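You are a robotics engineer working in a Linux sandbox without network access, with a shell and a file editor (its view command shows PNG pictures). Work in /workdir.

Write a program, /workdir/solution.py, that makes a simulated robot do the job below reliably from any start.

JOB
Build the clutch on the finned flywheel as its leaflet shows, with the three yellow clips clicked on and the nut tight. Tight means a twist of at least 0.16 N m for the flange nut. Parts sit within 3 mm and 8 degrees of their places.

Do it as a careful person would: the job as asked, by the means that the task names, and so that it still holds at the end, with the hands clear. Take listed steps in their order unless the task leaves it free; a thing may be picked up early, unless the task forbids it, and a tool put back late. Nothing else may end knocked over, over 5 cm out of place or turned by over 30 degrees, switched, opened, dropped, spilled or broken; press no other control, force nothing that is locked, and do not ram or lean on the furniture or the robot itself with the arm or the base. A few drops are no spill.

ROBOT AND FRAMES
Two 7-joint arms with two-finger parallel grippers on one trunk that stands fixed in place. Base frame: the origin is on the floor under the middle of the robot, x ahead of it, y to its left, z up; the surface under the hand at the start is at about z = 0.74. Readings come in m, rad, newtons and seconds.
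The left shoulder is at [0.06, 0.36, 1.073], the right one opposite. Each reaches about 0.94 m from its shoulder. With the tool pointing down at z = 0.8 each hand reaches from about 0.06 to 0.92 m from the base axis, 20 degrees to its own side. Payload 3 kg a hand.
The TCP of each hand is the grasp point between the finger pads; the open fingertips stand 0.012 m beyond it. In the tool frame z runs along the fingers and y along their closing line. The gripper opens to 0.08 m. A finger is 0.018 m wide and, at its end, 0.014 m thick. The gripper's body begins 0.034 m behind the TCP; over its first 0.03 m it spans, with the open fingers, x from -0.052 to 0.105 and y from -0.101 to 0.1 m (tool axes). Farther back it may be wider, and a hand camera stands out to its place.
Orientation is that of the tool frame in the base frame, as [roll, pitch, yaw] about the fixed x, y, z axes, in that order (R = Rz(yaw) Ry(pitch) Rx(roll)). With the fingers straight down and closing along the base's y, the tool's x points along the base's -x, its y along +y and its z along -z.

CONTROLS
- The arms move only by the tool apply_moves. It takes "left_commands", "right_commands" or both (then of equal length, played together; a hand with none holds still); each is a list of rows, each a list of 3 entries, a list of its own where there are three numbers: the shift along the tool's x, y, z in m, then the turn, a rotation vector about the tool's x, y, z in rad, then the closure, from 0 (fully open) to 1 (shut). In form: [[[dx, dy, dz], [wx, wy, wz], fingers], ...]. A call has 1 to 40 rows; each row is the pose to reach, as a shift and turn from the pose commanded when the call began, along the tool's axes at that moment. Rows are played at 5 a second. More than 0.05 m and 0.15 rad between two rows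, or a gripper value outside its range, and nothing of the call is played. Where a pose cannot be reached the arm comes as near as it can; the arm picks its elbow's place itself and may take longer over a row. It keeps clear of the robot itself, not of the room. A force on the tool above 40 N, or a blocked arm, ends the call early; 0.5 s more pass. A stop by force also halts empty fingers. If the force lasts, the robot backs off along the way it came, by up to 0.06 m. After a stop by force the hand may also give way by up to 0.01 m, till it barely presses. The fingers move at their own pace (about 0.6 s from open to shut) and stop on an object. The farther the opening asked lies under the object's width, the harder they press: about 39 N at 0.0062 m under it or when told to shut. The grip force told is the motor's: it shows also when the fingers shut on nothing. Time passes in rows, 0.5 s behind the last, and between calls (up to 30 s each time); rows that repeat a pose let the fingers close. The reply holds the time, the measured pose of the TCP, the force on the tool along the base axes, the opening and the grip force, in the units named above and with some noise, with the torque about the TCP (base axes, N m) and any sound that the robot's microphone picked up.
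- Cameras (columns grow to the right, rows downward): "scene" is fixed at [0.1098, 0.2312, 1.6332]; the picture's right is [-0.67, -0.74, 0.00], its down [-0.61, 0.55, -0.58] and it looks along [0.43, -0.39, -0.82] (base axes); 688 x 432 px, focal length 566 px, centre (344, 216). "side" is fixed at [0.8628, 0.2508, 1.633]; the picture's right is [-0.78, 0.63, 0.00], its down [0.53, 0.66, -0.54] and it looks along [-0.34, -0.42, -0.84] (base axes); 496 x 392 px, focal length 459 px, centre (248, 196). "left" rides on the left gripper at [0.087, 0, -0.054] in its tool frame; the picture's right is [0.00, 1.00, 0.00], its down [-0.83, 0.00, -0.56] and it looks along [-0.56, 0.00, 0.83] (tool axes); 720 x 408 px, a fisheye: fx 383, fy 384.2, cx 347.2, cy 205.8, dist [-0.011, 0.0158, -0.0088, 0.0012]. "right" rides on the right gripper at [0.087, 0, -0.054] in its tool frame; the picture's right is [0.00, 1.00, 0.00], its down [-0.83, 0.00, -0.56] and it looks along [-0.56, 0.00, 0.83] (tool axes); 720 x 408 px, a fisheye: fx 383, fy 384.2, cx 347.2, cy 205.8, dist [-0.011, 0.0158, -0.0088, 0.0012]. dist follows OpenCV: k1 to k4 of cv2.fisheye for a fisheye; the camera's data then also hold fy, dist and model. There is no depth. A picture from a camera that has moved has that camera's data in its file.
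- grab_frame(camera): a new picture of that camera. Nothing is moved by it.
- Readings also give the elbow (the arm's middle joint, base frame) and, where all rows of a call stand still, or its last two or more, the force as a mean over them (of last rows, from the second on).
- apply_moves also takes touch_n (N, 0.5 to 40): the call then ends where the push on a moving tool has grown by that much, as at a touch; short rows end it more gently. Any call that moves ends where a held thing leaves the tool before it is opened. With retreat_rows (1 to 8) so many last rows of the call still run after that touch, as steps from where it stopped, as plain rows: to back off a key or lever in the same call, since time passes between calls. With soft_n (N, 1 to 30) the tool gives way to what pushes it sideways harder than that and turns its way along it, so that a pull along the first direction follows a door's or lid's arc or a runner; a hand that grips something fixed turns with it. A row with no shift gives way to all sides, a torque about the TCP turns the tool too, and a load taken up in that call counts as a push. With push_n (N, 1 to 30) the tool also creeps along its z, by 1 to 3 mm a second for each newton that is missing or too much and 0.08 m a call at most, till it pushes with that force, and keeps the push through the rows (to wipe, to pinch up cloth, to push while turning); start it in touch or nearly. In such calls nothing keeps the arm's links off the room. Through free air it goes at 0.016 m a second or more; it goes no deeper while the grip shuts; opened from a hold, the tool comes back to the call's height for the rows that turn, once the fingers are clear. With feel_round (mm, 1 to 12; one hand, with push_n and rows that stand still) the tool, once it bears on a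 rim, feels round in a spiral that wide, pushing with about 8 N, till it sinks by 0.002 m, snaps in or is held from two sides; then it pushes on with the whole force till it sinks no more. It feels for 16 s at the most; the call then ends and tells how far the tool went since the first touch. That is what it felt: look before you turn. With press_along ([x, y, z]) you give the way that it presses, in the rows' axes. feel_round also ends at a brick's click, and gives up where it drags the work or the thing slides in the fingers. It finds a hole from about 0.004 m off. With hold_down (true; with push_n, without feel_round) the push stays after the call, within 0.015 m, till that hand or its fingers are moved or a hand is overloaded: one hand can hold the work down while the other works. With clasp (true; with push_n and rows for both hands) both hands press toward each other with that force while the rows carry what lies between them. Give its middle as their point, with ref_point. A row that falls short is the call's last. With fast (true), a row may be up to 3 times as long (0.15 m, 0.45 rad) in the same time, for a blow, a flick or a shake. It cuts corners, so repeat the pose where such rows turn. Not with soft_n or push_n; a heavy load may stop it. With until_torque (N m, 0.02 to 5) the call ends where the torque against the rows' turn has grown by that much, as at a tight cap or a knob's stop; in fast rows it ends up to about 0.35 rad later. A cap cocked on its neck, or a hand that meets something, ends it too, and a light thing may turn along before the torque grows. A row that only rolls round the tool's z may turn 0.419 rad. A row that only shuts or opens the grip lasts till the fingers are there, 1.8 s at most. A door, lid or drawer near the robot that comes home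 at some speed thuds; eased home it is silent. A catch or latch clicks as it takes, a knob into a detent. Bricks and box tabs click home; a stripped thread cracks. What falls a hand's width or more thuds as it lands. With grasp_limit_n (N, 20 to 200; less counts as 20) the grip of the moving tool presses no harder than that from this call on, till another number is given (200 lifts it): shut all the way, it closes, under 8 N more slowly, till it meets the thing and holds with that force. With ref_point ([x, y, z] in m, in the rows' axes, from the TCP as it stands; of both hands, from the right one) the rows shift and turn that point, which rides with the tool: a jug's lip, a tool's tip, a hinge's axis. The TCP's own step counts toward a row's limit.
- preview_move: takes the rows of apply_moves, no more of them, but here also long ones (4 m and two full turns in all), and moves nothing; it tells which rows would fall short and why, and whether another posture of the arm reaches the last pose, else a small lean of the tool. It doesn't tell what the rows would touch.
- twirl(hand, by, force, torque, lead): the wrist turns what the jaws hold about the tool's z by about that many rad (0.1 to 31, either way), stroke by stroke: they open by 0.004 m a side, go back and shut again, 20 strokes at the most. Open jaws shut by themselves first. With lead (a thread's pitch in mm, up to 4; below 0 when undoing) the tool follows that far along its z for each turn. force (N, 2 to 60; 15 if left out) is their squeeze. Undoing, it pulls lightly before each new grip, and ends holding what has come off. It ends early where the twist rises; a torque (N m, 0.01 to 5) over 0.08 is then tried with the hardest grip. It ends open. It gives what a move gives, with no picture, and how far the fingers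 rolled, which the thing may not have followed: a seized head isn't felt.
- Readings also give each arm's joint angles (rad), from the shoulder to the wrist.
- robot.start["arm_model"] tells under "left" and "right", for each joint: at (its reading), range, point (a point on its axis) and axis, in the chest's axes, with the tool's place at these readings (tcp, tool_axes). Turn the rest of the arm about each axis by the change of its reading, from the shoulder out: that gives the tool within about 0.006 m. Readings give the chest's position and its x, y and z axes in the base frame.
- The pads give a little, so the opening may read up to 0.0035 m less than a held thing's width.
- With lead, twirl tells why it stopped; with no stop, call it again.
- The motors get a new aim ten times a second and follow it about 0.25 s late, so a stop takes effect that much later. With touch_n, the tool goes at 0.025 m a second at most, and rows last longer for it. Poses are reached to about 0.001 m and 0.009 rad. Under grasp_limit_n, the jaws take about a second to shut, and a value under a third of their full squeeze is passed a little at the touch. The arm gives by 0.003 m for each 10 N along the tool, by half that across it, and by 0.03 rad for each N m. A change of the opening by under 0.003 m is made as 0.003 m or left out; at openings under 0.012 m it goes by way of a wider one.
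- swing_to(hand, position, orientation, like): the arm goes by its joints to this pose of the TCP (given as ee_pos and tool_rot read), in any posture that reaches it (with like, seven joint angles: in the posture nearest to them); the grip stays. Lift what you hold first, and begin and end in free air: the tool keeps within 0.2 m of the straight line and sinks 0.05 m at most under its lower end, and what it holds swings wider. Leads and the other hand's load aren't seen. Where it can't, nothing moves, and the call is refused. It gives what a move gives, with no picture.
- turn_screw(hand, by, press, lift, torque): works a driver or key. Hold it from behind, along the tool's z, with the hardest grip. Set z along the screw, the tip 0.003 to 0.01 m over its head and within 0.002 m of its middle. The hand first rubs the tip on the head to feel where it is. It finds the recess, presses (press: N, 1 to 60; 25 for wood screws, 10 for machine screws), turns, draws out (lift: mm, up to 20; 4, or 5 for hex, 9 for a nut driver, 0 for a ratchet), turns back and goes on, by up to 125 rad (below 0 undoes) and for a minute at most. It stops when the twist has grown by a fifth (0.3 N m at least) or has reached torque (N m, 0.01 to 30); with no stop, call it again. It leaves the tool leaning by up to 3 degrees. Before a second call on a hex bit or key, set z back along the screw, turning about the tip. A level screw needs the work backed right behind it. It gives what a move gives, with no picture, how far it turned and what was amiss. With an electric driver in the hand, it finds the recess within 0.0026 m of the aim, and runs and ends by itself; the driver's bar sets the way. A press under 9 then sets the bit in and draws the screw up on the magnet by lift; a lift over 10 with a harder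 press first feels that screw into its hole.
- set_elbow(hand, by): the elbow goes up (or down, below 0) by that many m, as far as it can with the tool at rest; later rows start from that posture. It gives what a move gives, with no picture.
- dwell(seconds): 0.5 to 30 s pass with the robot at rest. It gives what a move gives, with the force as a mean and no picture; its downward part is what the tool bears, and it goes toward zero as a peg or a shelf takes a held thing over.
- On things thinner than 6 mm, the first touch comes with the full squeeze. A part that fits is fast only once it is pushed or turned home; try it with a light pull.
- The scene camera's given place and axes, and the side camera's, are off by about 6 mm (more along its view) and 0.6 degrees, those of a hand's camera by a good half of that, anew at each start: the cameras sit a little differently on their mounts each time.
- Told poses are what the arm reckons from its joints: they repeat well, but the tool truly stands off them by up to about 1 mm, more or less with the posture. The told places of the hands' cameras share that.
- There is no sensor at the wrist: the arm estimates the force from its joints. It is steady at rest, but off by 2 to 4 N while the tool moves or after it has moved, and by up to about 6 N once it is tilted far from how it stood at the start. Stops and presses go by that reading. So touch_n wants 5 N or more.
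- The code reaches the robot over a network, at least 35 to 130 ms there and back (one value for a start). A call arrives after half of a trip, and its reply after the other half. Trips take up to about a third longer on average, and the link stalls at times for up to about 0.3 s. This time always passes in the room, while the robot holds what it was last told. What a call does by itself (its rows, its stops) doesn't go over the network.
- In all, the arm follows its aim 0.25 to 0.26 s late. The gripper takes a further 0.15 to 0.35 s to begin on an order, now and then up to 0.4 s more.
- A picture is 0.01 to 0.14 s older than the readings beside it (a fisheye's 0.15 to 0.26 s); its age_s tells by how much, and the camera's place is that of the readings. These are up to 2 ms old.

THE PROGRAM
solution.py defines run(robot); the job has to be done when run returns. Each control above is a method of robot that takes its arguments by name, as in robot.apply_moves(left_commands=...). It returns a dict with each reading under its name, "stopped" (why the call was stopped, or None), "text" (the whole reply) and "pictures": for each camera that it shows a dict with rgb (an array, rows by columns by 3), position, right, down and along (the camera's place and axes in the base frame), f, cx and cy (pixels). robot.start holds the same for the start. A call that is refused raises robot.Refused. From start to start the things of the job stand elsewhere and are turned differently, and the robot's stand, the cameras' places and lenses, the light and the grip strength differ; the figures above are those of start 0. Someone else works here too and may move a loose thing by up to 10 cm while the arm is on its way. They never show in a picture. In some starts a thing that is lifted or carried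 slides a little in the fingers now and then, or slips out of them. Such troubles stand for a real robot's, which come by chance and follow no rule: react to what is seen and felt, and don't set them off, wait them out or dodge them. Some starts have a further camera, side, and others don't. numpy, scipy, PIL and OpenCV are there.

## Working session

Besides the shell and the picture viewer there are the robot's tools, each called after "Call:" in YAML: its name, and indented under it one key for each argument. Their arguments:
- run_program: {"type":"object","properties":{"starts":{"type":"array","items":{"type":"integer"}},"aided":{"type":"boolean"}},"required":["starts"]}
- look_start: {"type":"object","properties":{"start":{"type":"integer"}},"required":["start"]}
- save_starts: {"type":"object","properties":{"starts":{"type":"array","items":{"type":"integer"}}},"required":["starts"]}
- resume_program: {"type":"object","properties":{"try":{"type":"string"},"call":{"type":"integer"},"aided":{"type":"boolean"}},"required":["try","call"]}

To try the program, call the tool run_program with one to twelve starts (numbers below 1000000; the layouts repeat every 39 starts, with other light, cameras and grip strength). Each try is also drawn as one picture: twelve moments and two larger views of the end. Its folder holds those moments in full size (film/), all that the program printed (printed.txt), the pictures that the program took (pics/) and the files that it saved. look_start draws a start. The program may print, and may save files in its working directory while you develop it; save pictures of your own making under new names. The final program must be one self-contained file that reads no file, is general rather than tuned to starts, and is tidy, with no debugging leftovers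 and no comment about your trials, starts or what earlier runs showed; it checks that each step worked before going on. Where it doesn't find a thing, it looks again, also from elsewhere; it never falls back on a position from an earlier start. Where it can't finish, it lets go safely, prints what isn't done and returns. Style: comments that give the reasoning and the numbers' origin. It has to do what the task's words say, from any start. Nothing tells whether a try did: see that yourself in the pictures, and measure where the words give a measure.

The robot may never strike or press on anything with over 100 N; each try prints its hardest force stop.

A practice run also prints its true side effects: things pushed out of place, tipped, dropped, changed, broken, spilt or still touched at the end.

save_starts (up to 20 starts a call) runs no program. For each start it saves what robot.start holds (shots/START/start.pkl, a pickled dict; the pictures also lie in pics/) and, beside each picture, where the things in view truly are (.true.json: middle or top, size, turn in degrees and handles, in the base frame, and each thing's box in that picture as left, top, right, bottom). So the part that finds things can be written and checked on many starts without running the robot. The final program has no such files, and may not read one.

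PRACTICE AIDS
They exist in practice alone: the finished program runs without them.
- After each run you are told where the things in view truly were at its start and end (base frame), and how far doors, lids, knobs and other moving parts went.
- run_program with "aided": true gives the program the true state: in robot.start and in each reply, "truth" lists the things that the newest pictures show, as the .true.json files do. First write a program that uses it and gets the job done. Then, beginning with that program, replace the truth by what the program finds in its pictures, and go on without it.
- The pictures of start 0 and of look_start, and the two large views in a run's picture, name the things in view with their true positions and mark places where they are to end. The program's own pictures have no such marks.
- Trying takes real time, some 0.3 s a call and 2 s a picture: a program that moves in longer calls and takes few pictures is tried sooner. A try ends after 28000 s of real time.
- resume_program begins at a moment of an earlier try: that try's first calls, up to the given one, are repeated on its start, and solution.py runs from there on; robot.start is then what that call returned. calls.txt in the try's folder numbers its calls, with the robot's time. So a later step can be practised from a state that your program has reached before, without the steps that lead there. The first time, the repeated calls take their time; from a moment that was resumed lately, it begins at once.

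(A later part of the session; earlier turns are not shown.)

```bash
cd /workdir; sed -n 96,126p runs/061_start173/log.txt | cut -c1-170; cat dev/replay.py; cat src/30_vision.py
```

```text
  77   107   load shim [-0.2 -0.1 10.7] shift [0.  0.1 0. ] tilt 0.02 m0.95 
  77   107   measure_flywheel -> [ 579.7 -146.5   -1.1] y95.1 t0.00 m0.97
  78   108   . r [ 558.1 -160.5   55.9] o15.8 g39 F [-0.6, -1.4, -0.7] Tz 0.05 e-296  
  78   108   line_up 
  80   109    look -> pic 23 yaw 0.61 lean 0.00
  80   109      refit shim [-0. -0. -0.] m0.85
  80   109    load shim [-0.3 -0.2 10.7] shift [-0.  -0.1 -0. ] tilt 0.01 m0.85 
  80   109    measure_flywheel -> [ 580.  -146.4   -1. ] y95.4 t0.00 m0.98
  81   110    . r [ 559.7 -161.    54.2] o15.8 g40 F [-0.7, -1.4, -0.5] Tz -0.08 e-295  
  82   111    . r [ 558.8 -161.2   53.5] o15.8 g40 F [0.2, -2.1, -0.8] Tz -0.14 e-295  
  84   112    look -> pic 24 yaw 0.61 lean 0.00
  84   112      refit shim [-0.  0. -0.] m1.00
  84   112    load shim [-0.3 -0.2 10.7] shift [-0.  0. -0.] tilt 0.01 m1.00 
  84   112    measure_flywheel -> [ 580.  -146.4   -1. ] y95.4 t0.00 m0.97
  84   112   line_up -> goal [ 559.  -161.1   29.7] off [-0.1 -0.  24. ]
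  85   114    . r [ 559.  -161.2   47.8] o15.8 g40 F [-0.2, -0.9, 0.9] Tz -0.01 e-294 {'touch_n': 9} ['stopped in row 5 (right hand): the force on the tool changed by as 
  85   114   lower -> 3.9
  86   116   . r [ 559.1 -161.2   47.8] o23.8 g0 F [-0.3, -0.9, 1.0] Tz 0.01 e-294  
  87   117   . r [ 558.4 -161.4   99. ] o23.8 g0 F [-1.5, -1.0, -0.6] Tz -0.1 e-304  
  87   117   make_sure shim
  87   117    route -> (1, True)
  88   118    . r [ 592.4 -137.   108.9] o23.8 g0 F [-1.9, -1.4, 0.7] Tz 0.03 e-280 swing 
  90   119     look -> pic 25 yaw 0.61 lean 0.00
  90   119     measure_flywheel -> [ 579.8 -146.2   -1.1] y95.3 t0.00 m0.75
  90   119    find_on_seat -> shim None m0.52 None
  90   119    route -> (1, True)
  91   121    . r [ 583.2 -132.3  108.8] o23.8 g0 F [-0.7, -1.1, 0.2] Tz -0.09 e-281 swing 
  93   122     look -> pic 26 yaw 1.31 lean 0.00
  93   122     measure_flywheel -> [ 579.5 -146.7   -1. ] y94.8 t0.00 m0.90
  93   122    find_on_seat -> shim None m0.48 None
  93   122  PRINT Setback 1: the shim is not on its seat.
exec(open('/workdir/dev/load.py').read())
SH={s.name:s for s in (FLYWHEEL,SHIM,SHOE,CLIP,BUSH,DRUM,NUT,RACK)}
_P=lambda p: Pose(p[0],np.array(p[1]))
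def run_views(run,pics):
    """views with the state the program had when it took them"""
    rows={d['pic']:d for d in map(json.loads,open(run+'/views.jsonl'))}
    pngs=[p for p in sorted(glob.glob(run+'/pics/*.png'),key=lambda p:int(os.path.basename(p).split('_')[0])) if not os.path.basename(p).startswith('000_')]
    out=[]
    for n in (pics if pics is not None else rows):
        d=rows[n]; h=FakeHand(d); h.mount=_P(d['mount']); h.pose=_P(d['pose']); h.wood=d['wood'] and complex(*d['wood'])
        v=View(h,read_pic(pngs[n-1])); v.d=d; v.name=str(n)
        v.seated=[(SH[s],_P(p)) for s,p in d['seated']]; v.fw=d['fw'] and _P(d['fw']); v.loose=[Part(SH[s],_P(p)) for s,p in d['loose']]
        v.load=d['load'] and (SH[d['load'][0]],v.tool@_P(d['load'][1])); v.rack=d['rack'] and Part(RACK,_P(d['rack'])); out.append(v)
    return out

# ---------------------------------------------------------------------------
# Pictures
# ---------------------------------------------------------------------------

TIP = 12 * MM           # the fingertips stand this far beyond the TCP
WIDE = 80 * MM
UPRIGHT = 0.25          # a part that is tilted by more has fallen over, or leans on something


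def box(xs, ys, zs):
    """The corners, in m, of a box that is given in mm."""
    return np.array([(x, y, z) for x in xs for y in ys for z in zs], float) * MM


def camera_pose(picture):
    axes = np.array([picture["right"], picture["down"], picture["along"]]).T
    return Pose(picture["position"], Rotation.from_matrix(axes).as_matrix())


class View:
    """One picture of a hand's fisheye camera."""

    def __init__(self, hand, picture):
        self.hand, self.tool, self.opening = hand, hand.pose, hand.opening
        self.focal = np.array([picture["f"], picture.get("fy", picture["f"])])
        self.centre = np.array([picture["cx"], picture["cy"]])
        self.dist = np.append(np.asarray(picture["dist"])[::-1], 1.0)
        # In logarithms an edge is as strong in shade as in light; the 12 grey
        # levels that are added keep the grain of black areas from counting.
        smooth = cv2.GaussianBlur(picture["rgb"].astype(np.float32), (0, 0), 0.7)
        self.image = np.log(smooth + 12)
        tone = np.log(cv2.GaussianBlur(smooth, (0, 0), 0.7) + 3)
        self.chroma = tone[..., :2] - tone[..., 1:]     # red over green, and green over blue
        # Pixels that may be measured: all but the border and the fingers, whose pads and roots are boxes in mm.
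        self.clear = np.zeros(smooth.shape[:2], np.uint8)
        self.clear[3:-3, 3:-3] = 1
        half = self.opening / 2 / MM
        for s in (1, -1):
            pad = box((-9, 9), (s * half, s * (half + 14)), (-7, 11))
            root = box((-11, 11), (s * (half + 14), s * (half + 27)), (-27,))
            self.cover(self.tool(pad))
            self.cover(self.tool(np.vstack([box((-9, 9), (s * (half + 6), s * (half + 15)), (-6,)), root])))

    @property
    def camera(self):
        return self.tool @ self.hand.mount

    def project(self, points):
        """Pixels of points in the base frame, by OpenCV's fisheye model."""
        q = self.camera.inverse()(points)
        r = np.hypot(q[..., 0], q[..., 1]) + 1e-12
        angle = np.arctan2(r, q[..., 2])
        return q[..., :2] * (angle * np.polyval(self.dist, angle ** 2) / r)[..., None] * self.focal + self.centre

    def cover(self, points):
        """Leave out of all measurements what lies behind these points, with 2 pixels for the blur."""
        hull = cv2.convexHull(np.round(self.project(points)).astype(np.int32))
        cv2.fillConvexPoly(self.clear, hull, 0)
        cv2.polylines(self.clear, [hull], True, 0, 5)

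    @staticmethod
    def sample(image, pixels, smooth=cv2.INTER_LINEAR):
        grid = np.atleast_2d(pixels[..., 0]), np.atleast_2d(pixels[..., 1])
        values = cv2.remap(image, *(g.astype(np.float32) for g in grid), smooth)
        return values.reshape(pixels.shape[:-1] + image.shape[2:])

    def shows(self, pixels):
        return self.sample(self.clear, pixels, cv2.INTER_NEAREST) > 0

    def colour(self, pixels=None):
        """The chroma at these pixels, or at all, as one complex number.

        A camera's cast adds the same to every chroma, so it is taken out by comparing with the table's.
        """
        chroma = self.chroma if pixels is None else self.sample(self.chroma, pixels)
        return 1 + (chroma @ (1, 1j) - self.hand.wood) / WOOD_CHROMA

    def tinted(self, pixels, colour):
        """Whether the pixels are of this colour. Shade deepens a strong one, which does not count against it."""
        (tint, leeway), seen = colour, self.colour(pixels)
        if abs(tint) > 1.5:
            seen /= np.maximum(abs(seen / tint), 1)
        return self.shows(pixels) & (abs(seen - tint) < leeway)

    def wooden(self, pixels):
        return self.tinted(pixels, WOOD) | self.tinted(pixels, SHADED_WOOD)

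    def misses(self, edges, reach):
        """Look across each edge for its image, up to reach pixels either way.

        Returns how far off it lies (NaN where there is none), and by how many
        pixels a shift of the point along the base axes would close that gap.
        """
        points = edges[:, :3]
        pixels = self.project(points)
        slope = np.stack([self.project(points + 1e-5 * e) - pixels for e in np.eye(3)], axis=2) / 1e-5
        along = np.einsum("nij,nj->ni", slope, edges[:, 3:])
        along /= np.linalg.norm(along, axis=1, keepdims=True) + 1e-9
        across = along[:, ::-1] * (1, -1)
        steps = np.arange(-reach - 1, reach + 1.1, 0.5)
        track = pixels[:, None] + steps[:, None] * across[:, None]
        # Three tracks side by side calm the grain.
        profile = sum(self.sample(self.image, track + s * along[:, None], cv2.INTER_CUBIC) for s in (-1, 0, 1)) / 3
        grey = np.exp(profile)
        change = np.linalg.norm(grey[:, 2:] - grey[:, :-2], axis=2) / grey.mean(axis=(1, 2))[:, None]
        before, here, after = change[:, :-2], change[:, 1:-1], change[:, 2:]
        steps = steps[2:-2]
        # Of several edges take a strong and near one; 0.05 is twice the grain.
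        merit = np.where((here >= before) & (here > after) & (here > 0.05),
                         np.minimum(here, 0.3) * np.exp(-(steps / reach) ** 2), 0)
        best = np.arange(len(points)), merit.argmax(axis=1)
        # A parabola through the peak places it to a fraction of a pixel.
        bend = before[best] - 2 * here[best] + after[best]
        gap = steps[best[1]] + 0.25 * (before[best] - after[best]) / np.minimum(bend, -1e-9)
        return np.where(merit[best] > 0, gap, np.nan), np.einsum("ni,nij->nj", across, slope)


def corners(shape, pose):
    """For each cylinder of a part, the points round its two rims."""
    rim = np.array([heading(a) for a in np.arange(24) * TURN / 24])
    return [pose(np.vstack([rim * radius + (x, y, z) for z in (low, high)]))
            for x, y, radius, low, high in shape.solids]


def visible_edges(view, shape, pose, behind=None, every=False):
    """The part's edges that this picture can show, in the base frame.

    behind is another (shape, pose) that may hide some of them.
    """
    eye = pose.inverse()(view.camera.pos)
    edges = shape.edges(eye, every or pose.tilt > UPRIGHT)
    edges = moved(edges[~hidden(edges[:, :3], eye, shape.solids)], pose)
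    if behind:
        back = behind[1].inverse()
        edges = edges[~hidden(back(edges[:, :3]), back(view.camera.pos), behind[0].solids)]
    return edges[view.shows(view.project(edges[:, :3]))] if len(edges) else edges


def solve(rows, gaps, prior, reach):
    """Least squares in which stray edges count little; unknowns are in units of their spread."""
    step = np.zeros(len(prior))
    for scale in (reach, reach / 2, max(reach / 4, 0.5), max(reach / 4, 0.5)):
        # Neighbouring points of an edge err alike, so each counts as good to 1 px.
        weight = 1 / (1 + ((gaps - rows @ step) / scale) ** 2)
        step = np.linalg.solve(rows.T @ (rows * weight[:, None]) + np.eye(len(prior)),
                               rows.T @ (gaps * weight) - prior)
    return step


def spread(shift, height=0.0, tilt=0.0, turn=0.0):
    """How far a pose may be off, in mm and rad, as a matrix in the base axes."""
    return np.diag([shift * MM, shift * MM, height * MM, tilt, tilt, turn])


def hits(views, shape, pose, behind=None, every=False):
    """For each point on the part's edges, whether the pictures show it within a pixel of its place."""
    return np.concatenate([[]] + [abs(view.misses(edges, 2)[0]) < 1 for view in views
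                                  if len(edges := visible_edges(view, shape, pose, behind, every))])


def match(views, shape, pose, behind=None):
    """The share of the edges that are where they should be; it takes 15 points for a full score."""
    found = hits(views, shape, pose, behind)
    return found.sum() / max(len(found), 15)


def likeliest(views, shape, poses, behind=None):
    return max(poses, key=lambda pose: match(views, shape, pose, behind), default=None)


def evidence(views, shape, pose):
    """Edges found less edges missed. Of two attitudes with one outline, it favours that which explains the holes."""
    return np.sum(2 * hits(views, shape, pose, every=True) - 1)


def fit(views, shape, pose, doubt, reaches=(5, 3, 2, 2), behind=None):
    """Move a part's pose, within the doubt (see spread), till its edges lie on those pictured.

    reaches says for each round how many pixels away an edge is still looked for.
    """
    total = np.zeros(6)
    for reach in reaches:
        rows, gaps = [np.zeros((0, 6))], [np.zeros(0)]
        for view in views:
            edges = visible_edges(view, shape, pose, behind)
            if len(edges):
                gap, pull = view.misses(edges, reach)
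                found = ~np.isnan(gap)
                rows.append(np.c_[pull, np.cross(edges[:, :3] - pose.pos, pull)][found] @ doubt)
                gaps.append(gap[found])
        step = solve(np.vstack(rows), np.concatenate(gaps), total, reach)
        total += step
        pose = pose.nudged(doubt @ step)
    return pose


def refit(view, shape, pose, doubt, way):
    """Fit a part that is probably still at this pose, but may have moved by some mm along this way.

    Another place has to match clearly better, since one edge of a part may pass for the next.
    """
    poses = [fit([view], shape, Pose(pose.pos + slide * MM * way, pose.axes), doubt) for slide in (0, -3, 3, -6, 6)]
    return max(poses, key=lambda p: match([view], shape, p) + 0.12 * (p is poses[0]))


def search(view, shape, centre, half, step, most=8):
    """Level poses of a part within half of centre, as (score, pose), best first.

    The picture is redrawn as seen from above at the height of the part's top
    face, where that face has the same outline wherever it lies. Edges are
    compared by direction alone, as glare can make a dark part a bright one.
    """
    size = fft.next_fast_len(int(2 * (half + shape.radius) / step) + 4)
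    offsets = (np.arange(size) - size // 2) * step
    x, y = np.meshgrid(centre[0] + offsets, centre[1] + offsets, indexing="ij")
    pixels = view.project(np.stack([x, y, np.full_like(x, centre[2] + shape.face[0, 2])], axis=-1))
    above = cv2.GaussianBlur(view.sample(view.image, pixels), (0, 0), 0.8)
    slope = cv2.Sobel(above, -1, 0, 1, scale=1 / 8) + 1j * cv2.Sobel(above, -1, 1, 0, scale=1 / 8)
    field = (slope ** 2).sum(axis=2)      # squaring makes opposite directions equal
    # Any edge well above the grain, 0.04, counts alike.
    field *= ndimage.binary_erosion(view.shows(pixels), iterations=2) / (abs(field) + 0.04 ** 2)
    spectrum = fft.fft2(field.astype(np.complex64))
    # From one turn to the next, the part's rim moves by 2.5 steps, which the blur bridges.
    turns = max(1, int(shape.period * shape.radius / (2.5 * step)))
    best, best_yaw = np.zeros((size, size)), np.zeros((size, size))
    for yaw in np.arange(turns) * shape.period / turns:
        edges = moved(shape.face - np.r_[shape.middle, 0, 0, 0], Pose.flat((0, 0, 0), yaw))
        pattern = np.zeros((size, size), np.complex64)
        np.add.at(pattern, tuple(np.round(edges[:, :2].T / step).astype(int)), -(edges[:, 3] + 1j * edges[:, 4]) ** 2)
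        score = fft.ifft2(spectrum * fft.fft2(pattern).conj()).real / len(edges)
        best_yaw[score > best] = yaw
        best = np.maximum(best, score)
    best[np.maximum(abs(x - centre[0]), abs(y - centre[1])) > half] = 0
    # The score is about the share of the outline that shows; a quarter makes a place worth a fit.
    peaks = np.argwhere((best > 0.25) & (best == ndimage.maximum_filter(best, int(shape.radius / step) | 1)))
    peaks = sorted(map(tuple, peaks), key=lambda p: -best[p])[:most]
    return [(best[p], Pose.flat((x[p], y[p], centre[2]), best_yaw[p]) @ Pose(-shape.middle)) for p in peaks]


def turn_to_match(views, shape, pose):
    """Try a round part's turn in steps of 2 degrees, for its pins or holes."""
    return likeliest(views, shape, [Pose.flat(pose.pos, yaw) for yaw in np.arange(0, shape.period, np.radians(2))])


def pad_edges(view):
    """Straight edges of the black finger pads: a target fixed to the tool (mm, as pictured).

    They run so that the pad lies on the same side of each.
    """
    half, edges = view.opening / 2 / MM, []
    for s in (1, -1):
        ends = [[(9, s * (half + 2), 9.4), (9, s * (half + 9.5), 9.4)],
                [(9, s * (half + 9.15), 9), (9, s * (half + 9.15), -5)],
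                [(-9, s * (half + 8), -5.45), (-9, s * (half + 1), -5.45)]]
        edges += [line(*pair[::s], count=7) for pair in ends]
    return moved(np.vstack(edges), view.tool)


def find_pads(hand, view):
    """First correction of a camera's place: of all shifts up to 13 mm, the one that fits the pads.

    That is four times its usual error. A shift scores by how much darker it is just inside the edges than outside.
    """
    edges = pad_edges(view)
    along = view.project(edges[:, :3] + 1e-4 * edges[:, 3:]) - view.project(edges[:, :3])
    inward = along[:, ::-1] * (-1, 1) / np.linalg.norm(along, axis=1, keepdims=True)
    steps = np.arange(-13, 13.1, 0.5) * MM
    shifts = np.stack(np.meshgrid(steps, steps, steps[::2]), axis=-1).reshape(-1, 3)
    grey, scores = view.image.mean(axis=2), []
    for some in np.array_split(shifts, 16):
        pixels = view.project(edges[:, :3] - (some @ view.camera.axes.T)[:, None])
        darker = view.sample(grey, pixels - 2 * inward) - view.sample(grey, pixels + 2 * inward)
        scores.append((np.clip(darker, -0.2, 0.4) * (pixels[..., 1] < len(grey) - 3)).sum(axis=1))
    hand.mount = hand.mount @ Pose(shifts[np.concatenate(scores).argmax()])
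    calibrate(hand, [view], reaches=(3, 2, 2))


def calibrate(hand, views, shape=None, pose=None, reaches=(6, 4, 3, 2, 2)):
    """Correct the place of a hand's camera on its mount.

    The finger pads fix it near the TCP. A part that was pictured from several
    sides also fixes its aim; that part's pose is found along with it.
    """
    # The unknowns are the mount, the part's pose and a shift for each picture. The mount is off by some 3 mm
    # and 0.35 degrees; told poses, by 0.2 mm between nearby postures.
    scale = np.r_[[3 * MM] * 3, [0.006] * 3, np.diag(spread(10, 3, 0, 0.1)), [0.2 * MM] * 3 * len(views)]
    total = np.zeros(len(scale))
    total[:6] = np.r_[hand.mount.pos - hand.told_mount.pos,
                      Rotation.from_matrix(hand.mount.axes @ hand.told_mount.axes.T).as_rotvec()] / scale[:6]
    for reach in reaches:
        rows, gaps = [], []
        for i, view in enumerate(views):
            own = slice(12 + 3 * i, 15 + 3 * i)
            targets = [(pad_edges(view), None)]
            if shape:
                here = Pose(pose.pos + (total * scale)[own], pose.axes)
                targets.append((visible_edges(view, shape, here), here))
            for edges, here in targets:
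                if not len(edges):
                    continue
                gap, pull = view.misses(edges, reach)
                row = np.zeros((len(gap), len(scale)))
                row[:, :3] = -pull @ view.tool.axes
                row[:, 3:6] = -np.cross(edges[:, :3] - view.camera.pos, pull) @ view.tool.axes
                if here:
                    row[:, 6:12] = np.c_[pull, np.cross(edges[:, :3] - here.pos, pull)]
                    row[:, own] = pull
                rows.append(row[~np.isnan(gap)] * scale)
                gaps.append(gap[~np.isnan(gap)])
        step = solve(np.vstack(rows), np.concatenate(gaps), total, reach)
        total += step
        hand.mount = hand.mount.nudged((step * scale)[:6])
        if shape:
            pose = pose.nudged((step * scale)[6:12])
    return pose
```

```bash
cd /workdir && wc -l src/*.py && cat src/70_job.py
```

```text
   107 src/10_base.py
   222 src/20_shapes.py
   317 src/30_vision.py
   246 src/40_hand.py
   279 src/50_bench.py
   316 src/60_plan.py
   864 src/70_job.py
  2351 total


# ---------------------------------------------------------------------------
# Handling
# ---------------------------------------------------------------------------

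ON_EDGE = Pose((0, 0, TIP - 5 * MM), spin((np.pi / 2, 0, 0)))       # a shim that the jaws hold by its faces


class Load:
    """A part in the fingers. held is its pose in the tool frame as last seen, as_taken the same when it was gripped."""

    def __init__(self, part, grip, held):
        self.part, self.grip, self.held, self.width = part, grip, held, grip.hand.opening
        self.as_taken = held
        self.yaw = None         # the tool's yaw over its seat, once that is chosen

    def hang(self, lean):
        """How far the part, the fingertips, or (with 3 mm to spare) the gripper's body reach below the TCP."""
        gripper = np.array([(-9, 0, 12), (9, 0, 12), (-55, 0, -32)]) * MM
        points = np.vstack([Part(self.part.shape, self.held).rims(), gripper])
        return -(points @ tool_axes(0.0, lean)[2]).min()

    def tcp_for(self, place, yaw, lean=0.0, point=(0, 0, 0)):
        """Where the TCP has to be for this point of the part to be at that place."""
        return place - tool_axes(yaw, lean) @ self.held(point)


class Handler:
    """Looks for parts, takes them, carries them and puts them down."""

    def __init__(self, robot):
        self.hands = [Hand(robot, side) for side in ("left", "right")]
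        self.bench = Bench()
        self.attempt = None         # the grip that is being tried, as in Bench.mishaps
        self.last_held = self.hands[0].pos      # where a hand last had a part: a fallen one is sought there first

    def free_height(self, hand):
        """The TCP's height at which the fingers and their load pass 16 mm over the stud, or a nut on its tip."""
        top = STUD_TOP + NUT_TOP * self.bench.count_seated(DRUM)
        return self.bench.level + (top + 16) * MM + (hand.load.hang(hand.lean) if hand.load else TIP)

    def go(self, hand, pos, yaw=None, lean=None, **options):
        """A straight move that has to arrive."""
        # After a push the hand stands off the pose that it was sent to, which a second move takes out.
        if hand.move(pos, yaw, lean, **options) and np.linalg.norm(hand.pos - pos) > 3 * MM:
            hand.move(pos, **options)
        self.check(hand, pos)

    def check(self, hand, pos):
        """Poses are reached to about 1 mm, and 20 N would push the hand 6 mm off."""
        self.check_load(hand)
        if hand.stopped or np.linalg.norm(hand.pos - pos) > 6 * MM:
            raise Trouble(f"the {hand.side} hand did not get where it was sent")

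    def check_load(self, hand):
        """Jaws that have closed by more than their pads can give have lost their load."""
        if hand.load:
            self.last_held = hand.pos
        if hand.load and hand.opening < hand.load.width - 3.5 * MM:
            load, hand.load = hand.load, None
            self.check_flat(load.part, load.grip)
            raise Trouble(f"the {load.part.shape.name} has left the fingers")

    def check_flat(self, part, grip):
        """A shim may flip up between the jaws, which then stay open by its thickness."""
        if part.shape is SHIM and abs(grip.hand.opening / MM - SHIM_THICK) < 0.8:
            grip.hand.load = Load(part, grip, ON_EDGE)
            raise Slid("the shim is on edge between the fingers")

    def rise(self, hand, height=None):
        height = height or self.free_height(hand)
        if hand.pos[2] < height - 3 * MM:
            self.go(hand, back_to(height, hand.pos, hand.yaw, hand.lean))

    def route(self, hand, end):
        """Stances that lead to this one, and whether they leave enough room.

        Where turning on the way would be tight, the hand turns upright on the spot: at either end
        of the way, or at a hub in front of its shoulder, well off the wall.
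        """
        hub = np.append(hand.shoulder[:2] + (0.45, -0.2 * hand.out), max(hand.pos[2], end[0][2]))
        routes = [[end]] + [[(at, np.clip(yaw, *hand.yaw_range(at)), 0.0) for yaw in (hand.yaw, end[1])] + [end]
                            for at in (hand.pos, end[0], hub)]

        def room(tool):
            """To the sides, and to what lies on the table, which the free height clears by some 20 mm."""
            return min(hand.room(self.bench.fixtures, tool, hand.opening), tool.pos[2] - self.free_height(hand) + 0.02)

        def least_room(route):
            postures = [hand.joints] + [hand.posture(*stance) for stance in route]
            return (min(room(hand.chain(joints)[0]) for leg in zip(postures, postures[1:])
                        for joints in np.linspace(*leg, 2 + int(abs(leg[1] - leg[0]).max() / 0.1)))
                    - max(hand.stretch(*stance) > REACH for stance in route))

        # No route has more room than its ends.
        enough = min(0.015, room(hand.pose) - 2 * MM, room(tool_pose(*end)) - 2 * MM)
        route = next((route for route in routes if least_room(route) >= enough), None)
        return route or max(routes, key=least_room), bool(route)

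    def travel(self, hand, pos, yaw, lean=0.0):
        """Go up, across and, if pos is lower than the free height, stop above it."""
        end = (back_to(max(self.free_height(hand), pos[2]), pos, yaw, lean), yaw, lean)
        self.rise(hand)
        # A swing that untwists the arm sags by up to 40 mm, so it may have to begin higher.
        for height in self.free_height(hand) + np.array([0, 0.04, 0.08]):
            way_up = [Pose(at, hand.pose.axes) for at in np.linspace(hand.pos, np.append(hand.pos[:2], height), 4)]
            if hand.pos[2] < height - 0.01 and hand.can_follow(hand.joints, way_up):
                self.go(hand, way_up[-1].pos)
            route, roomy = self.route(hand, end)
            if roomy:
                break
        for stance in route:
            if np.linalg.norm(stance[0] - hand.pos) > 2 * MM or hand.turn_to(*stance[1:]) > 0.03:
                hand.swing(*stance)
                self.check(hand, stance[0])

    def carry(self, hand, pos, yaw, lean=0.0):
        """Take the load to above pos on the low way. False, with no move made, if there is none."""
        way = low_way(self.bench, hand, pos, yaw, lean)
        if way:
            if way[0][0][2] > hand.pos[2] + 2 * MM:
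                self.go(hand, way[0][0], pace=0.012)
            hand.follow(way[1:])
            self.check(hand, way[-1][0])
        return bool(way)

    def park(self, hand):
        pos = PARKED * (1, hand.out, 1)
        if np.linalg.norm(hand.pos - pos) > 0.02:
            self.travel(hand, pos, 0.0)

    def use(self, hand):
        """Only one hand is over the table at a time."""
        for other in self.hands:
            if other is not hand:
                self.park(other)

    def survey(self, again=False):
        """Picture the whole table from 0.25 m up, in three rows, and find everything anew.

        The rows cover what the hands can reach, with each place in several pictures. To look again,
        rows are added in between and farther out, as far as the last survey showed room for them.
        """
        bench, views = self.bench, []
        for hand, rows, extra in zip(self.hands, ((0.17,), (-0.35, -0.09)), ((0.04, 0.3), (-0.44, -0.22))):
            self.use(hand)
            hand.set_jaws(WIDE)
            mine, xs = [], [0.37, 0.51, 0.64, 0.77]
            for y in sorted(rows + extra * again):
                for x in xs:
                    pos = np.array([x + 0.05 * (y in extra), y, bench.level + 0.25])
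                    if y in rows or (hand.stretch(pos, 0.0) < REACH
                                     and hand.room(bench.fixtures, tool_pose(pos, 0.0), WIDE) > 0.015):
                        self.travel(hand, pos, 0.0)
                        mine.append(hand.look())
                xs.reverse()
            if hand.wood is None:       # most of what these pictures show is the table
                find_pads(hand, mine[0])
                hand.wood = np.median(np.vstack([view.chroma[view.clear > 0] for view in mine]), axis=0) @ (1, 1j)
            views += mine
        bench.take_in(views)

    def look_at_shims(self):
        """Picture the shims closely from two sides, which tells how each lies. The rack is found by them."""
        bench = self.bench
        shims = sorted((part for part in bench.loose if part.shape is SHIM), key=lambda part: part.middle[1])
        while shims:
            centre = np.append(shims[len(shims) // 2].middle[:2], bench.level)
            # The right hand has just ended the survey, so it is preferred.
            hand = min(self.hands, key=lambda h: apart(h.shoulder, centre) - 0.1 * (h.side == "right"))
            self.use(hand)
            yaw, views = bearing(centre - hand.shoulder), []
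            for aside in (0.035, -0.035):
                self.travel(hand, centre + 0.13 * UP + aside * heading(yaw + np.pi / 2), yaw)
                views.append(hand.look())
            bench.rack = bench.rack or find_rack(views, centre)
            # These pictures take in a whole rack from its middle.
            for shim in [shim for shim in shims if apart(shim.middle, centre) < 0.075]:
                shims.remove(shim)
                shim.pose = bench.find_rest(views, shim)

    def locate(self, view, part, least=0.5):
        """Measure an upright part that should be within 15 mm of where it was seen last. False if it is not there."""
        shape, starts = part.shape, [part.pose]
        for _, pose in search(view, shape, part.middle, 0.015, max(0.4 * MM, shape.radius / 70), 2):
            if shape.period:
                starts.append(Pose.flat(pose.pos, part.yaw + wrap(pose.yaw - part.yaw, shape.period)))
            else:
                starts.append(Pose(pose.pos, part.pose.axes))
        if part is self.bench.flywheel:
            starts += [turn_to_match([view], shape, start) for start in starts]
        pose = likeliest([view], shape, [fit([view], shape, start, on_table(shape)) for start in starts])
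        if not believed(view, shape, pose, least):
            return False
        part.pose = stand_clip([view], pose.pos) if shape is CLIP else pose
        return True

    def locate_by_drum(self, view):
        """The drum hides much of the flywheel, and is then the better mark. Returns it, or None if it is not seen."""
        flywheel, seat = self.bench.flywheel, dict(self.bench.seated).get(DRUM, SEATS[DRUM][0])
        drum = Part(DRUM, flywheel.pose @ seat)
        if self.bench.count_seated(BUSH) and self.locate(view, drum):
            turn = (drum.yaw - seat.yaw) if self.bench.count_seated(DRUM) else flywheel.yaw
            flywheel.pose = Pose.flat(np.append(drum.middle[:2], flywheel.middle[2]), turn)
            return drum

    def locate_flywheel(self, view):
        """Measure it anew, wherever within 15 mm it stands and however it is turned."""
        self.locate_by_drum(view)
        if not self.locate(view, self.bench.flywheel):
            raise Trouble("the flywheel is not where it was")

    def study(self, place, shapes, but=None):
        """Picture a place from three sides. Returns a part of one of these shapes that lies there, or None."""
        bench, place = self.bench, np.append(place[:2], self.bench.level)
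        hand = max(self.hands, key=lambda h: len(viewpoints(bench, h, place)) - apart(h.shoulder, place))
        stances = viewpoints(bench, hand, place)
        if not stances:
            return None
        self.use(hand)
        hand.set_jaws(WIDE)
        views, others = [], [other for other in bench.parts() if other not in (but, bench.rack)]
        for stance in stances:
            self.travel(hand, *stance)
            views.append(hand.look())
            for other in others:
                other.hide_in(views[-1])
        spots = odd_spots(views, place, 0.07, MM, others)[:2]
        spots += [place] * all(apart(place, spot) > 4 * MM for spot in spots)
        part, merit = max((find_any_way(views, shape, spot) for shape in shapes for spot in spots),
                          key=lambda found: found[1])
        # The right shape scores 0.6 or more, a wrong one under 0.4.
        return part if merit > 0.5 and bench.on_top(part.middle) else None

    def find_again(self, part):
        """A part that is not seen upright where it was may have fallen over there."""
        found = self.study(part.middle, [part.shape], part)
        if not found:
            self.bench.ghosts.append((part.shape, part.middle))
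            raise Trouble(f"the {part.shape.name} is not where it was")
        part.pose, axis = found.pose, found.pose.axes[:, 2]
        # The ends of a lying clip look alike. If it was put down lying, it still points the same way.
        if part.shape is CLIP and abs(axis[2]) < 0.5 and axis @ part.axis < 0:
            part.pose = part.pose @ CLIP_FLIPPED

    def find_fallen(self):
        """Study up to six places where something unknown lies, for as long as a part is missing."""
        bench, studied = self.bench, []
        for spot in sorted(bench.spots, key=lambda spot: apart(spot, self.last_held)):
            shapes = list(filter(bench.missing, KIT))
            if shapes and len(studied) < 6 and all(apart(spot, other) > 0.025 for other in studied):
                studied.append(spot)
                if part := self.study(spot, shapes):
                    bench.add(part)

    def examine(self, part, grip):
        """Hover over a part as for this grip, and measure it and its neighbours."""
        hand = grip.hand
        if part.fallen and not self.bench.racked(part):
            return          # it has just been studied
        self.use(hand)
        self.attempt = (hand, *grip.stance(part)[:2])
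        self.travel(hand, *grip.stance(part))
        view = hand.look()
        for other in self.bench.loose:
            if other is not part and apart(other.middle, part.middle) < 0.09:
                pose = fit([view], other.shape, other.pose, on_table(other.shape), (10, 6, 3, 2))
                if match([view], other.shape, pose) > 0.7:
                    other.pose = pose
        if part is self.bench.flywheel:
            self.locate_flywheel(view)
        # An upright part shows 80 % of its edges or more, a shoe on its back still 60 %.
        elif not self.locate(view, part, 0.7):
            self.find_again(part)

    def take(self, part, grip):
        """Grip a part, see how it sits in the fingers, and lift it by 15 mm."""
        hand, shape, hold = grip.hand, part.shape, grip.hold
        self.use(hand)
        if MM < abs(hand.opening - grip.opening) < 4 * MM:      # the gripper may leave out so small a change
            hand.set_jaws(grip.opening + 8 * MM)
        hand.set_jaws(grip.opening)
< truncated lines 293-583 >
... - 1.7, TURN / 3))
                    + 100 * max(0.04 - np.linalg.norm((obstacles - landing)[:, :2], axis=1).min(), 0)
                    + sum(2 + 2 * np.cos(toward - earlier) for earlier in self.tipped))

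        plans = [(cost, grip, grip.stance(flywheel)[1] + side)
                 for cost, grip in grips(bench, flywheel, [hand]) for side in (np.pi / 2, -np.pi / 2)]
        rated = [(rate(*plan), *plan[1:]) for plan in plans]
        cost, grip, toward = min(rated, key=lambda plan: plan[0], default=[np.inf] * 3)
        if cost == np.inf:
            return self.fetch(flywheel, self.staging(), self.suits_flywheel)
        self.take(flywheel, grip)
        self.tipped.append(toward)
        poses = path(grip, toward)
        self.go(hand, poses[0].pos + 2 * MM * UP, pace=0.005)
        hand.pass_through(poses + poses[-1:] * 4 + poses[::-1])
        self.check(hand, poses[0].pos)
        self.release(hand, grip.opening)

    def measure_flywheel(self, view):
        """It stands loose, and each part that goes on may shift it by a millimetre or two."""
        flywheel, shape = self.bench.flywheel, self.bench.flywheel.shape
        start = Pose.flat(np.append(flywheel.middle[:2], self.bench.level), flywheel.yaw)
        flywheel.pose = fit([view], shape, start, spread(2, 0.2, 0, 0.03), (8, 5, 3, 2, 2))
        if match([view], shape, flywheel.pose) < 0.45:
            self.locate_flywheel(view)
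            if self.worker.load and abs(wrap(flywheel.yaw - start.yaw)) > 0.15:
                raise Trouble("the flywheel has been turned")

    def aim(self, seat):
        """The TCP's place with the load on its seat, its place with the load 3 mm over the pin or stud, and the yaw."""
        load, target = self.worker.load, self.bench.flywheel.pose @ seat
        shape, yaw = load.part.shape, load.yaw
        if shape is SHOE:       # it turns a little as the jaws close, and has to meet two pins
            yaw += wrap(target.yaw - (Pose(axes=tool_axes(yaw)) @ load.held).yaw)
        goal = load.tcp_for(target.pos, yaw)
        top = PIVOT_TOP if shape in (SHIM, SHOE, CLIP) else STUD_TOP
        return goal, np.append(goal[:2], self.bench.level + (top + 3) * MM + load.hang(0.0)), yaw

    def bring_over(self, seat):
        """Carry the load to beside the flywheel, see there whether it has slid, and go in to above its seat."""
        bench, hand = self.bench, self.worker
        shape, centre = hand.load.part.shape, bench.flywheel.middle
        middle = (bench.flywheel.pose @ seat)(shape.middle)
        outward = heading(bearing((middle if shape in (SHIM, SHOE, CLIP) else hand.pos) - centre))
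        _, above, yaw = self.aim(seat)
        beside = self.carry(hand, above + (beside_flywheel(shape) - apart(middle, centre)) * outward + 2 * MM * UP, yaw)
        bench.pending = (shape, seat)       # should it slip out from here on, it may well land on its seat
        if beside:
            view = hand.look()
            self.measure_load(hand, view)
            if shape is not DRUM:       # which may hide it from here
                self.measure_flywheel(view)
            _, above, yaw = self.aim(seat)
            self.rise(hand, above[2] + 4 * MM)
            self.go(hand, np.append(above[:2], hand.pos[2]), yaw, pace=0.012)
        else:
            self.travel(hand, above, yaw)

    def line_up(self, seat):
        """Bring the load exactly over the pin or stud that it goes onto. Returns the TCP's place once it is seated.

        Part and flywheel are measured in the same picture, so that what is left of the camera's error cancels.
        """
        hand = self.worker
        self.rise(hand, self.aim(seat)[1][2])
        for _ in range(4):
            view = hand.look()
            self.measure_load(hand, view)
            self.measure_flywheel(view)
            goal, above, yaw = self.aim(seat)
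            # Only a picture from just above the pin counts. 0.012 rad is 0.35 mm at a shoe's guide pin.
            low = hand.pos[2] < above[2] + 6 * MM
            if low and apart(goal, hand.pos) < 0.4 * MM and abs(yaw - hand.yaw) < 0.012:
                break
            if not low or apart(goal, hand.pos) > 1.5 * MM or abs(yaw - hand.yaw) > 0.008:
                self.go(hand, np.append(goal[:2], max(hand.pos[2], above[2])), yaw)
            if not low:
                self.go(hand, above, pace=0.005, touch_n=8)
            hand.settle(above)
        return goal

    def lower(self, pos, pace=0.002, touch_n=6):
        """Go down to pos till something is felt; returns by how much the hand stays above it."""
        self.worker.move(np.append(self.worker.pos[:2], pos[2]), pace=pace, touch_n=touch_n)
        self.check_load(self.worker)
        return self.worker.pos[2] - pos[2]

    def drop_shim(self, goal):
        # The fingertips stop 2 mm over the guide pins; the shim falls the rest of the way down its pivot.
        self.lower((self.bench.level + 33 * MM + TIP) * UP, touch_n=9)
        return self.worker.pos[2] - goal[2] < (PIVOT_TOP - DISC_TOP - 1.5) * MM

    def lower_shoe(self, goal):
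        # 2.5 mm above its seat the gripper's body is still 3 mm clear of the stud.
        # The pivot's chamfer guides it the last half millimetre, which takes some 6 N.
        short = self.lower(goal + 2.5 * MM * UP, touch_n=13)
        if short > 1.5 * MM:
            self.worker.ease()
        # A fingertip that meets the next shoe stops it 5 mm short, but on both its pins; the guide pin's tip, 7 mm.
        return short < 5.8 * MM

    def click_clip(self, goal):
        hand = self.worker
        # It meets its pin 3.5 mm above the seat, and snaps on at 25 N or less.
        if self.lower(goal, 0.001, 5) > 5 * MM:
            return False
        for force in (28, 32):
            if not hand.snapped:
                hand.press_slowly(force)
        return True

    def lower_bush(self, goal):
        hand = self.worker
        # The shaft's shoulder would stop it 30 mm above its seat. Once past that, it may be a push fit.
        if self.lower(goal, 0.003, 10) > 26 * MM:
            return False
        hand.press(20, 10)
        hand.ease()
        return True

    def lower_drum(self, goal):
        hand = self.worker
        # Its bore meets the bush 18 mm above the seat, and may be a push fit on it.
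        if self.lower(goal, 0.003) > 21 * MM:
            return False
        hand.press(28, 16)
        hand.ease()
        return True

    def start_nut(self, goal):
        # The stud's tip enters it by 3 mm before the thread begins, 7.5 mm above the seat.
        if self.lower(goal, 0.001, 5) > 9.5 * MM:
            return False
        self.worker.roll(STROKE, LEAD * STROKE)
        return True

    def find_on_seat(self, shape, seat, yaw=None):
        """The pose, on the flywheel, of a part that is on its seat or up to 18 mm above it; else None.

        yaw is the turn of a nut or drum, if that is known.
        """
        view, flywheel = self.worker.look(), self.bench.flywheel
        self.measure_flywheel(view)
        behind, poses = (assembly(self.bench.seated), flywheel.pose), []
        for height in np.arange(0, 19, 2) * MM:
            pose = flywheel.pose @ seat.nudged(np.r_[height * UP, 0, 0, 0])
            if shape in (DRUM, NUT):
                pose = turn_to_match([view], shape, pose) if yaw is None else Pose.flat(pose.pos, yaw)
            poses.append(fit([view], shape, pose, spread(0.3, 2, 0.02, 0.05 * bool(shape.period)), behind=behind))
        pose = likeliest([view], shape, poses, behind)
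        if believed(view, shape, pose, 0.6, behind):
            return flywheel.pose.inverse() @ pose

    def make_sure(self, shape, seat):
        """See that the part is home, else bring it home; then note it there."""
        bench, hand = self.bench, self.worker
        self.use(hand)
        # A clip that has not clicked stands only 2 mm proud. Unless it was heard to snap, it is pushed once more.
        unsure = shape is CLIP and not hand.snapped
        for attempt in range(4):        # each further look is from another side
            yaw = hand.mid_yaw(bench.flywheel.middle) + STROKE / 2 if shape is NUT else hand.yaw
            if attempt:
                yaw += 0.7 * np.sign(hand.mid_yaw(bench.flywheel.middle) - yaw)
            self.travel(hand, bench.flywheel.middle + 0.11 * UP + 0.015 * heading(yaw), yaw)
            found = self.find_on_seat(shape, seat)
            if not found and attempt:
                bench.note(pending=None)
                if shape is NUT:
                    self.clear_stud()
                return False
            if not found:
                continue
            if shape is NUT:
                found = self.screw_down(found, seat)
            # A shim that hangs on its pin is taken down by the shoe. The others get half of the 8 degrees allowed,
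            # and 2 mm of the 3, as a height is measured to a millimetre.
            if shape in (SHIM, NUT) or found.pos[2] - seat.pos[2] < 2 * MM and found.tilt < 0.07 and not unsure:
                bench.note(seated=(shape, Pose.flat(np.append(found.pos[:2], seat.pos[2]), found.yaw)))
                self.moves = 0
                return True
            self.push_home(shape, found)
            unsure = False
        raise Trouble(f"the {shape.name} does not go home")

    def push_home(self, shape, found):
        """Push with the fingertips on a part that stands proud of its seat."""
        bench, hand = self.bench, self.worker
        # Where the fingertips go, and how far apart: on the drum's web and the bush's shoulder, else shut on top.
        point, opening = {DRUM: ((0, 0, DRUM_WEB), 40), BUSH: ((0, 0, BUSH_FLANGE), 23), CLIP: ((0, 0, CLIP_TOP), 0),
                          SHOE: ((*27 * heading(0.7)[:2], SHOE_TOP), 0)}[shape]
        tips = (bench.flywheel.pose @ found)(np.array(point) * MM)
        yaw = bearing(bench.flywheel.middle - tips) if shape in (CLIP, SHOE) else hand.yaw + np.pi / 2
        hand.set_jaws(opening * MM)
        self.travel(hand, tips, hand.wound(yaw, tips))
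        self.lower(tips + TIP * UP, 0.004)
        if shape is CLIP:
            hand.press_slowly(30)
        else:
            hand.press(28 if shape is DRUM else 15, 14)
            hand.ease()
        self.release(hand, 30 * MM + opening * MM)

    def clear_stud(self):
        """A nut that is not seen square on the stud may sit cocked on its tip. If the jaws meet it, take it off."""
        hand, nut = self.worker, Part(NUT, Pose(self.bench.flywheel.middle + (STUD_TOP - 5) * MM * UP))
        grip = Grip(hand, Hold((0, 0, 3), [], 44, 19), hand.mid_yaw(nut.middle) - STROKE / 2, 0.0)
        pos, yaw, _ = grip.stance(nut)
        hand.set_jaws(grip.opening)
        self.travel(hand, pos, yaw)
        self.lower(pos, 0.004)
        hand.set_jaws(0.0)
        if hand.opening < 14 * MM:      # the bare stud
            return self.release(hand, grip.opening)
        hand.roll(-STROKE, -LEAD * STROKE)
        hand.load = Load(nut, grip, hand.pose.inverse() @ nut.pose)
        hand.load.width = min(hand.opening, 19 * MM)        # it may yet turn its flats to the jaws
        raise Trouble("the nut sat cocked on the stud")

    def screw_down(self, nut, seat):
        """Turn the nut stroke by stroke till it is tight. Poses are on the flywheel."""
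        bench, hand = self.bench, self.worker
        hand.set_jaws(30 * MM)
        idle = []
        for _ in range(18):         # its 7.5 mm take 9 strokes
            top_yaw, there = hand.mid_yaw(bench.flywheel.middle) + STROKE / 2, bench.flywheel.pose @ nut
            yaw = top_yaw + wrap(there.yaw + np.pi / 2 - top_yaw, TURN / 6)
            self.go(hand, there.pos + (5 * MM + TIP) * UP, yaw, pace=0.005)
            self.grip_nut()
            idle.append(hand.torque[2])
            if nut.pos[2] - seat.pos[2] > 2.5 * MM:     # a stroke is 0.83 mm, so this one cannot bring it home
                hand.roll(STROKE, LEAD * STROKE)
            elif self.pull_tight(np.median(idle)):
                self.release(hand, 30 * MM)
                return nut
            hand.set_jaws(30 * MM)
            # What is left of a push would sink the fingertips onto the drum's hub as they turn back.
            hand.roll(np.round((hand.yaw - top_yaw) / (TURN / 6)) * TURN / 6, -4 * MM)
            nut = self.find_on_seat(NUT, seat, hand.yaw + np.pi / 2)
            if not nut:
                raise Trouble("the nut is not to be seen on the stud")
        raise Trouble("the nut does not get tight")

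    def grip_nut(self):
        """Shut the jaws on the flats. Off them, their width tells how far to turn, but not which way."""
        hand = self.worker
        for way in (1, -1, 1, -1):
            hand.set_jaws(0.0)
            width = hand.opening + 0.5 * MM         # what the pads give
            if 17 * MM < width < 19.7 * MM:
                return
            hand.set_jaws(30 * MM)
            hand.roll(way * (TURN / 12 - np.arccos(min(width / (22 * MM), 1))))     # the corners are 22 mm apart
        raise Trouble("the jaws do not meet the nut's flats")

    def pull_tight(self, idle):
        """One more stroke; True if it took enough twist. idle is what the torque reads with no load.

        The flywheel stands loose and turns along at 0.1 N m. Pushed onto the table with 16 N it holds
        about 0.35 N m, and its slipping then keeps the thread from harm. The torque's reading is off by up to
        0.3 N m, so it counts only if the pictures show that the flywheel did slip in a last, slow turn.
        """
        hand = self.worker
        hand.roll(STROKE - 0.3, step=0.13, wait=6, push_n=16, until_torque=0.3)
        before = self.locate_by_drum(hand.look())
        if hand.opening < 15 * MM:
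            raise Trouble("the nut has left the fingers")
        hand.roll(0.25, step=0.03, wait=6, push_n=16)
        twist = hand.torque[2] - idle
        hand.roll(-0.01)
        hand.ease()
        after = self.locate_by_drum(hand.look())
        # The drum's holes show its turn to 0.01 rad. The pads and the arm take up to half of the hand's turn.
        return bool(before and after and twist > TIGHT and wrap(before.yaw - after.yaw, DRUM.period) > 0.09)


def run(robot):
    """Build the clutch, or say what is not done; either way end with the hands empty and clear."""
    job = Job(robot)
    try:
        job.build()
        print("The clutch is built.")
    except (Trouble, robot.Refused) as trouble:
        job.let_go()
        missing = [f"{len(seats) - job.bench.count_seated(shape)} x {shape.name}"
                   for shape, seats in SEATS.items() if job.bench.count_seated(shape) < len(seats)]
        print(f"Given up, as {trouble}. Not done: {', '.join(missing)}.")
    for hand in job.hands:
        try:
            job.park(hand)
        except (Trouble, robot.Refused) as trouble:
            print(f"While drawing back: {trouble}.")
```

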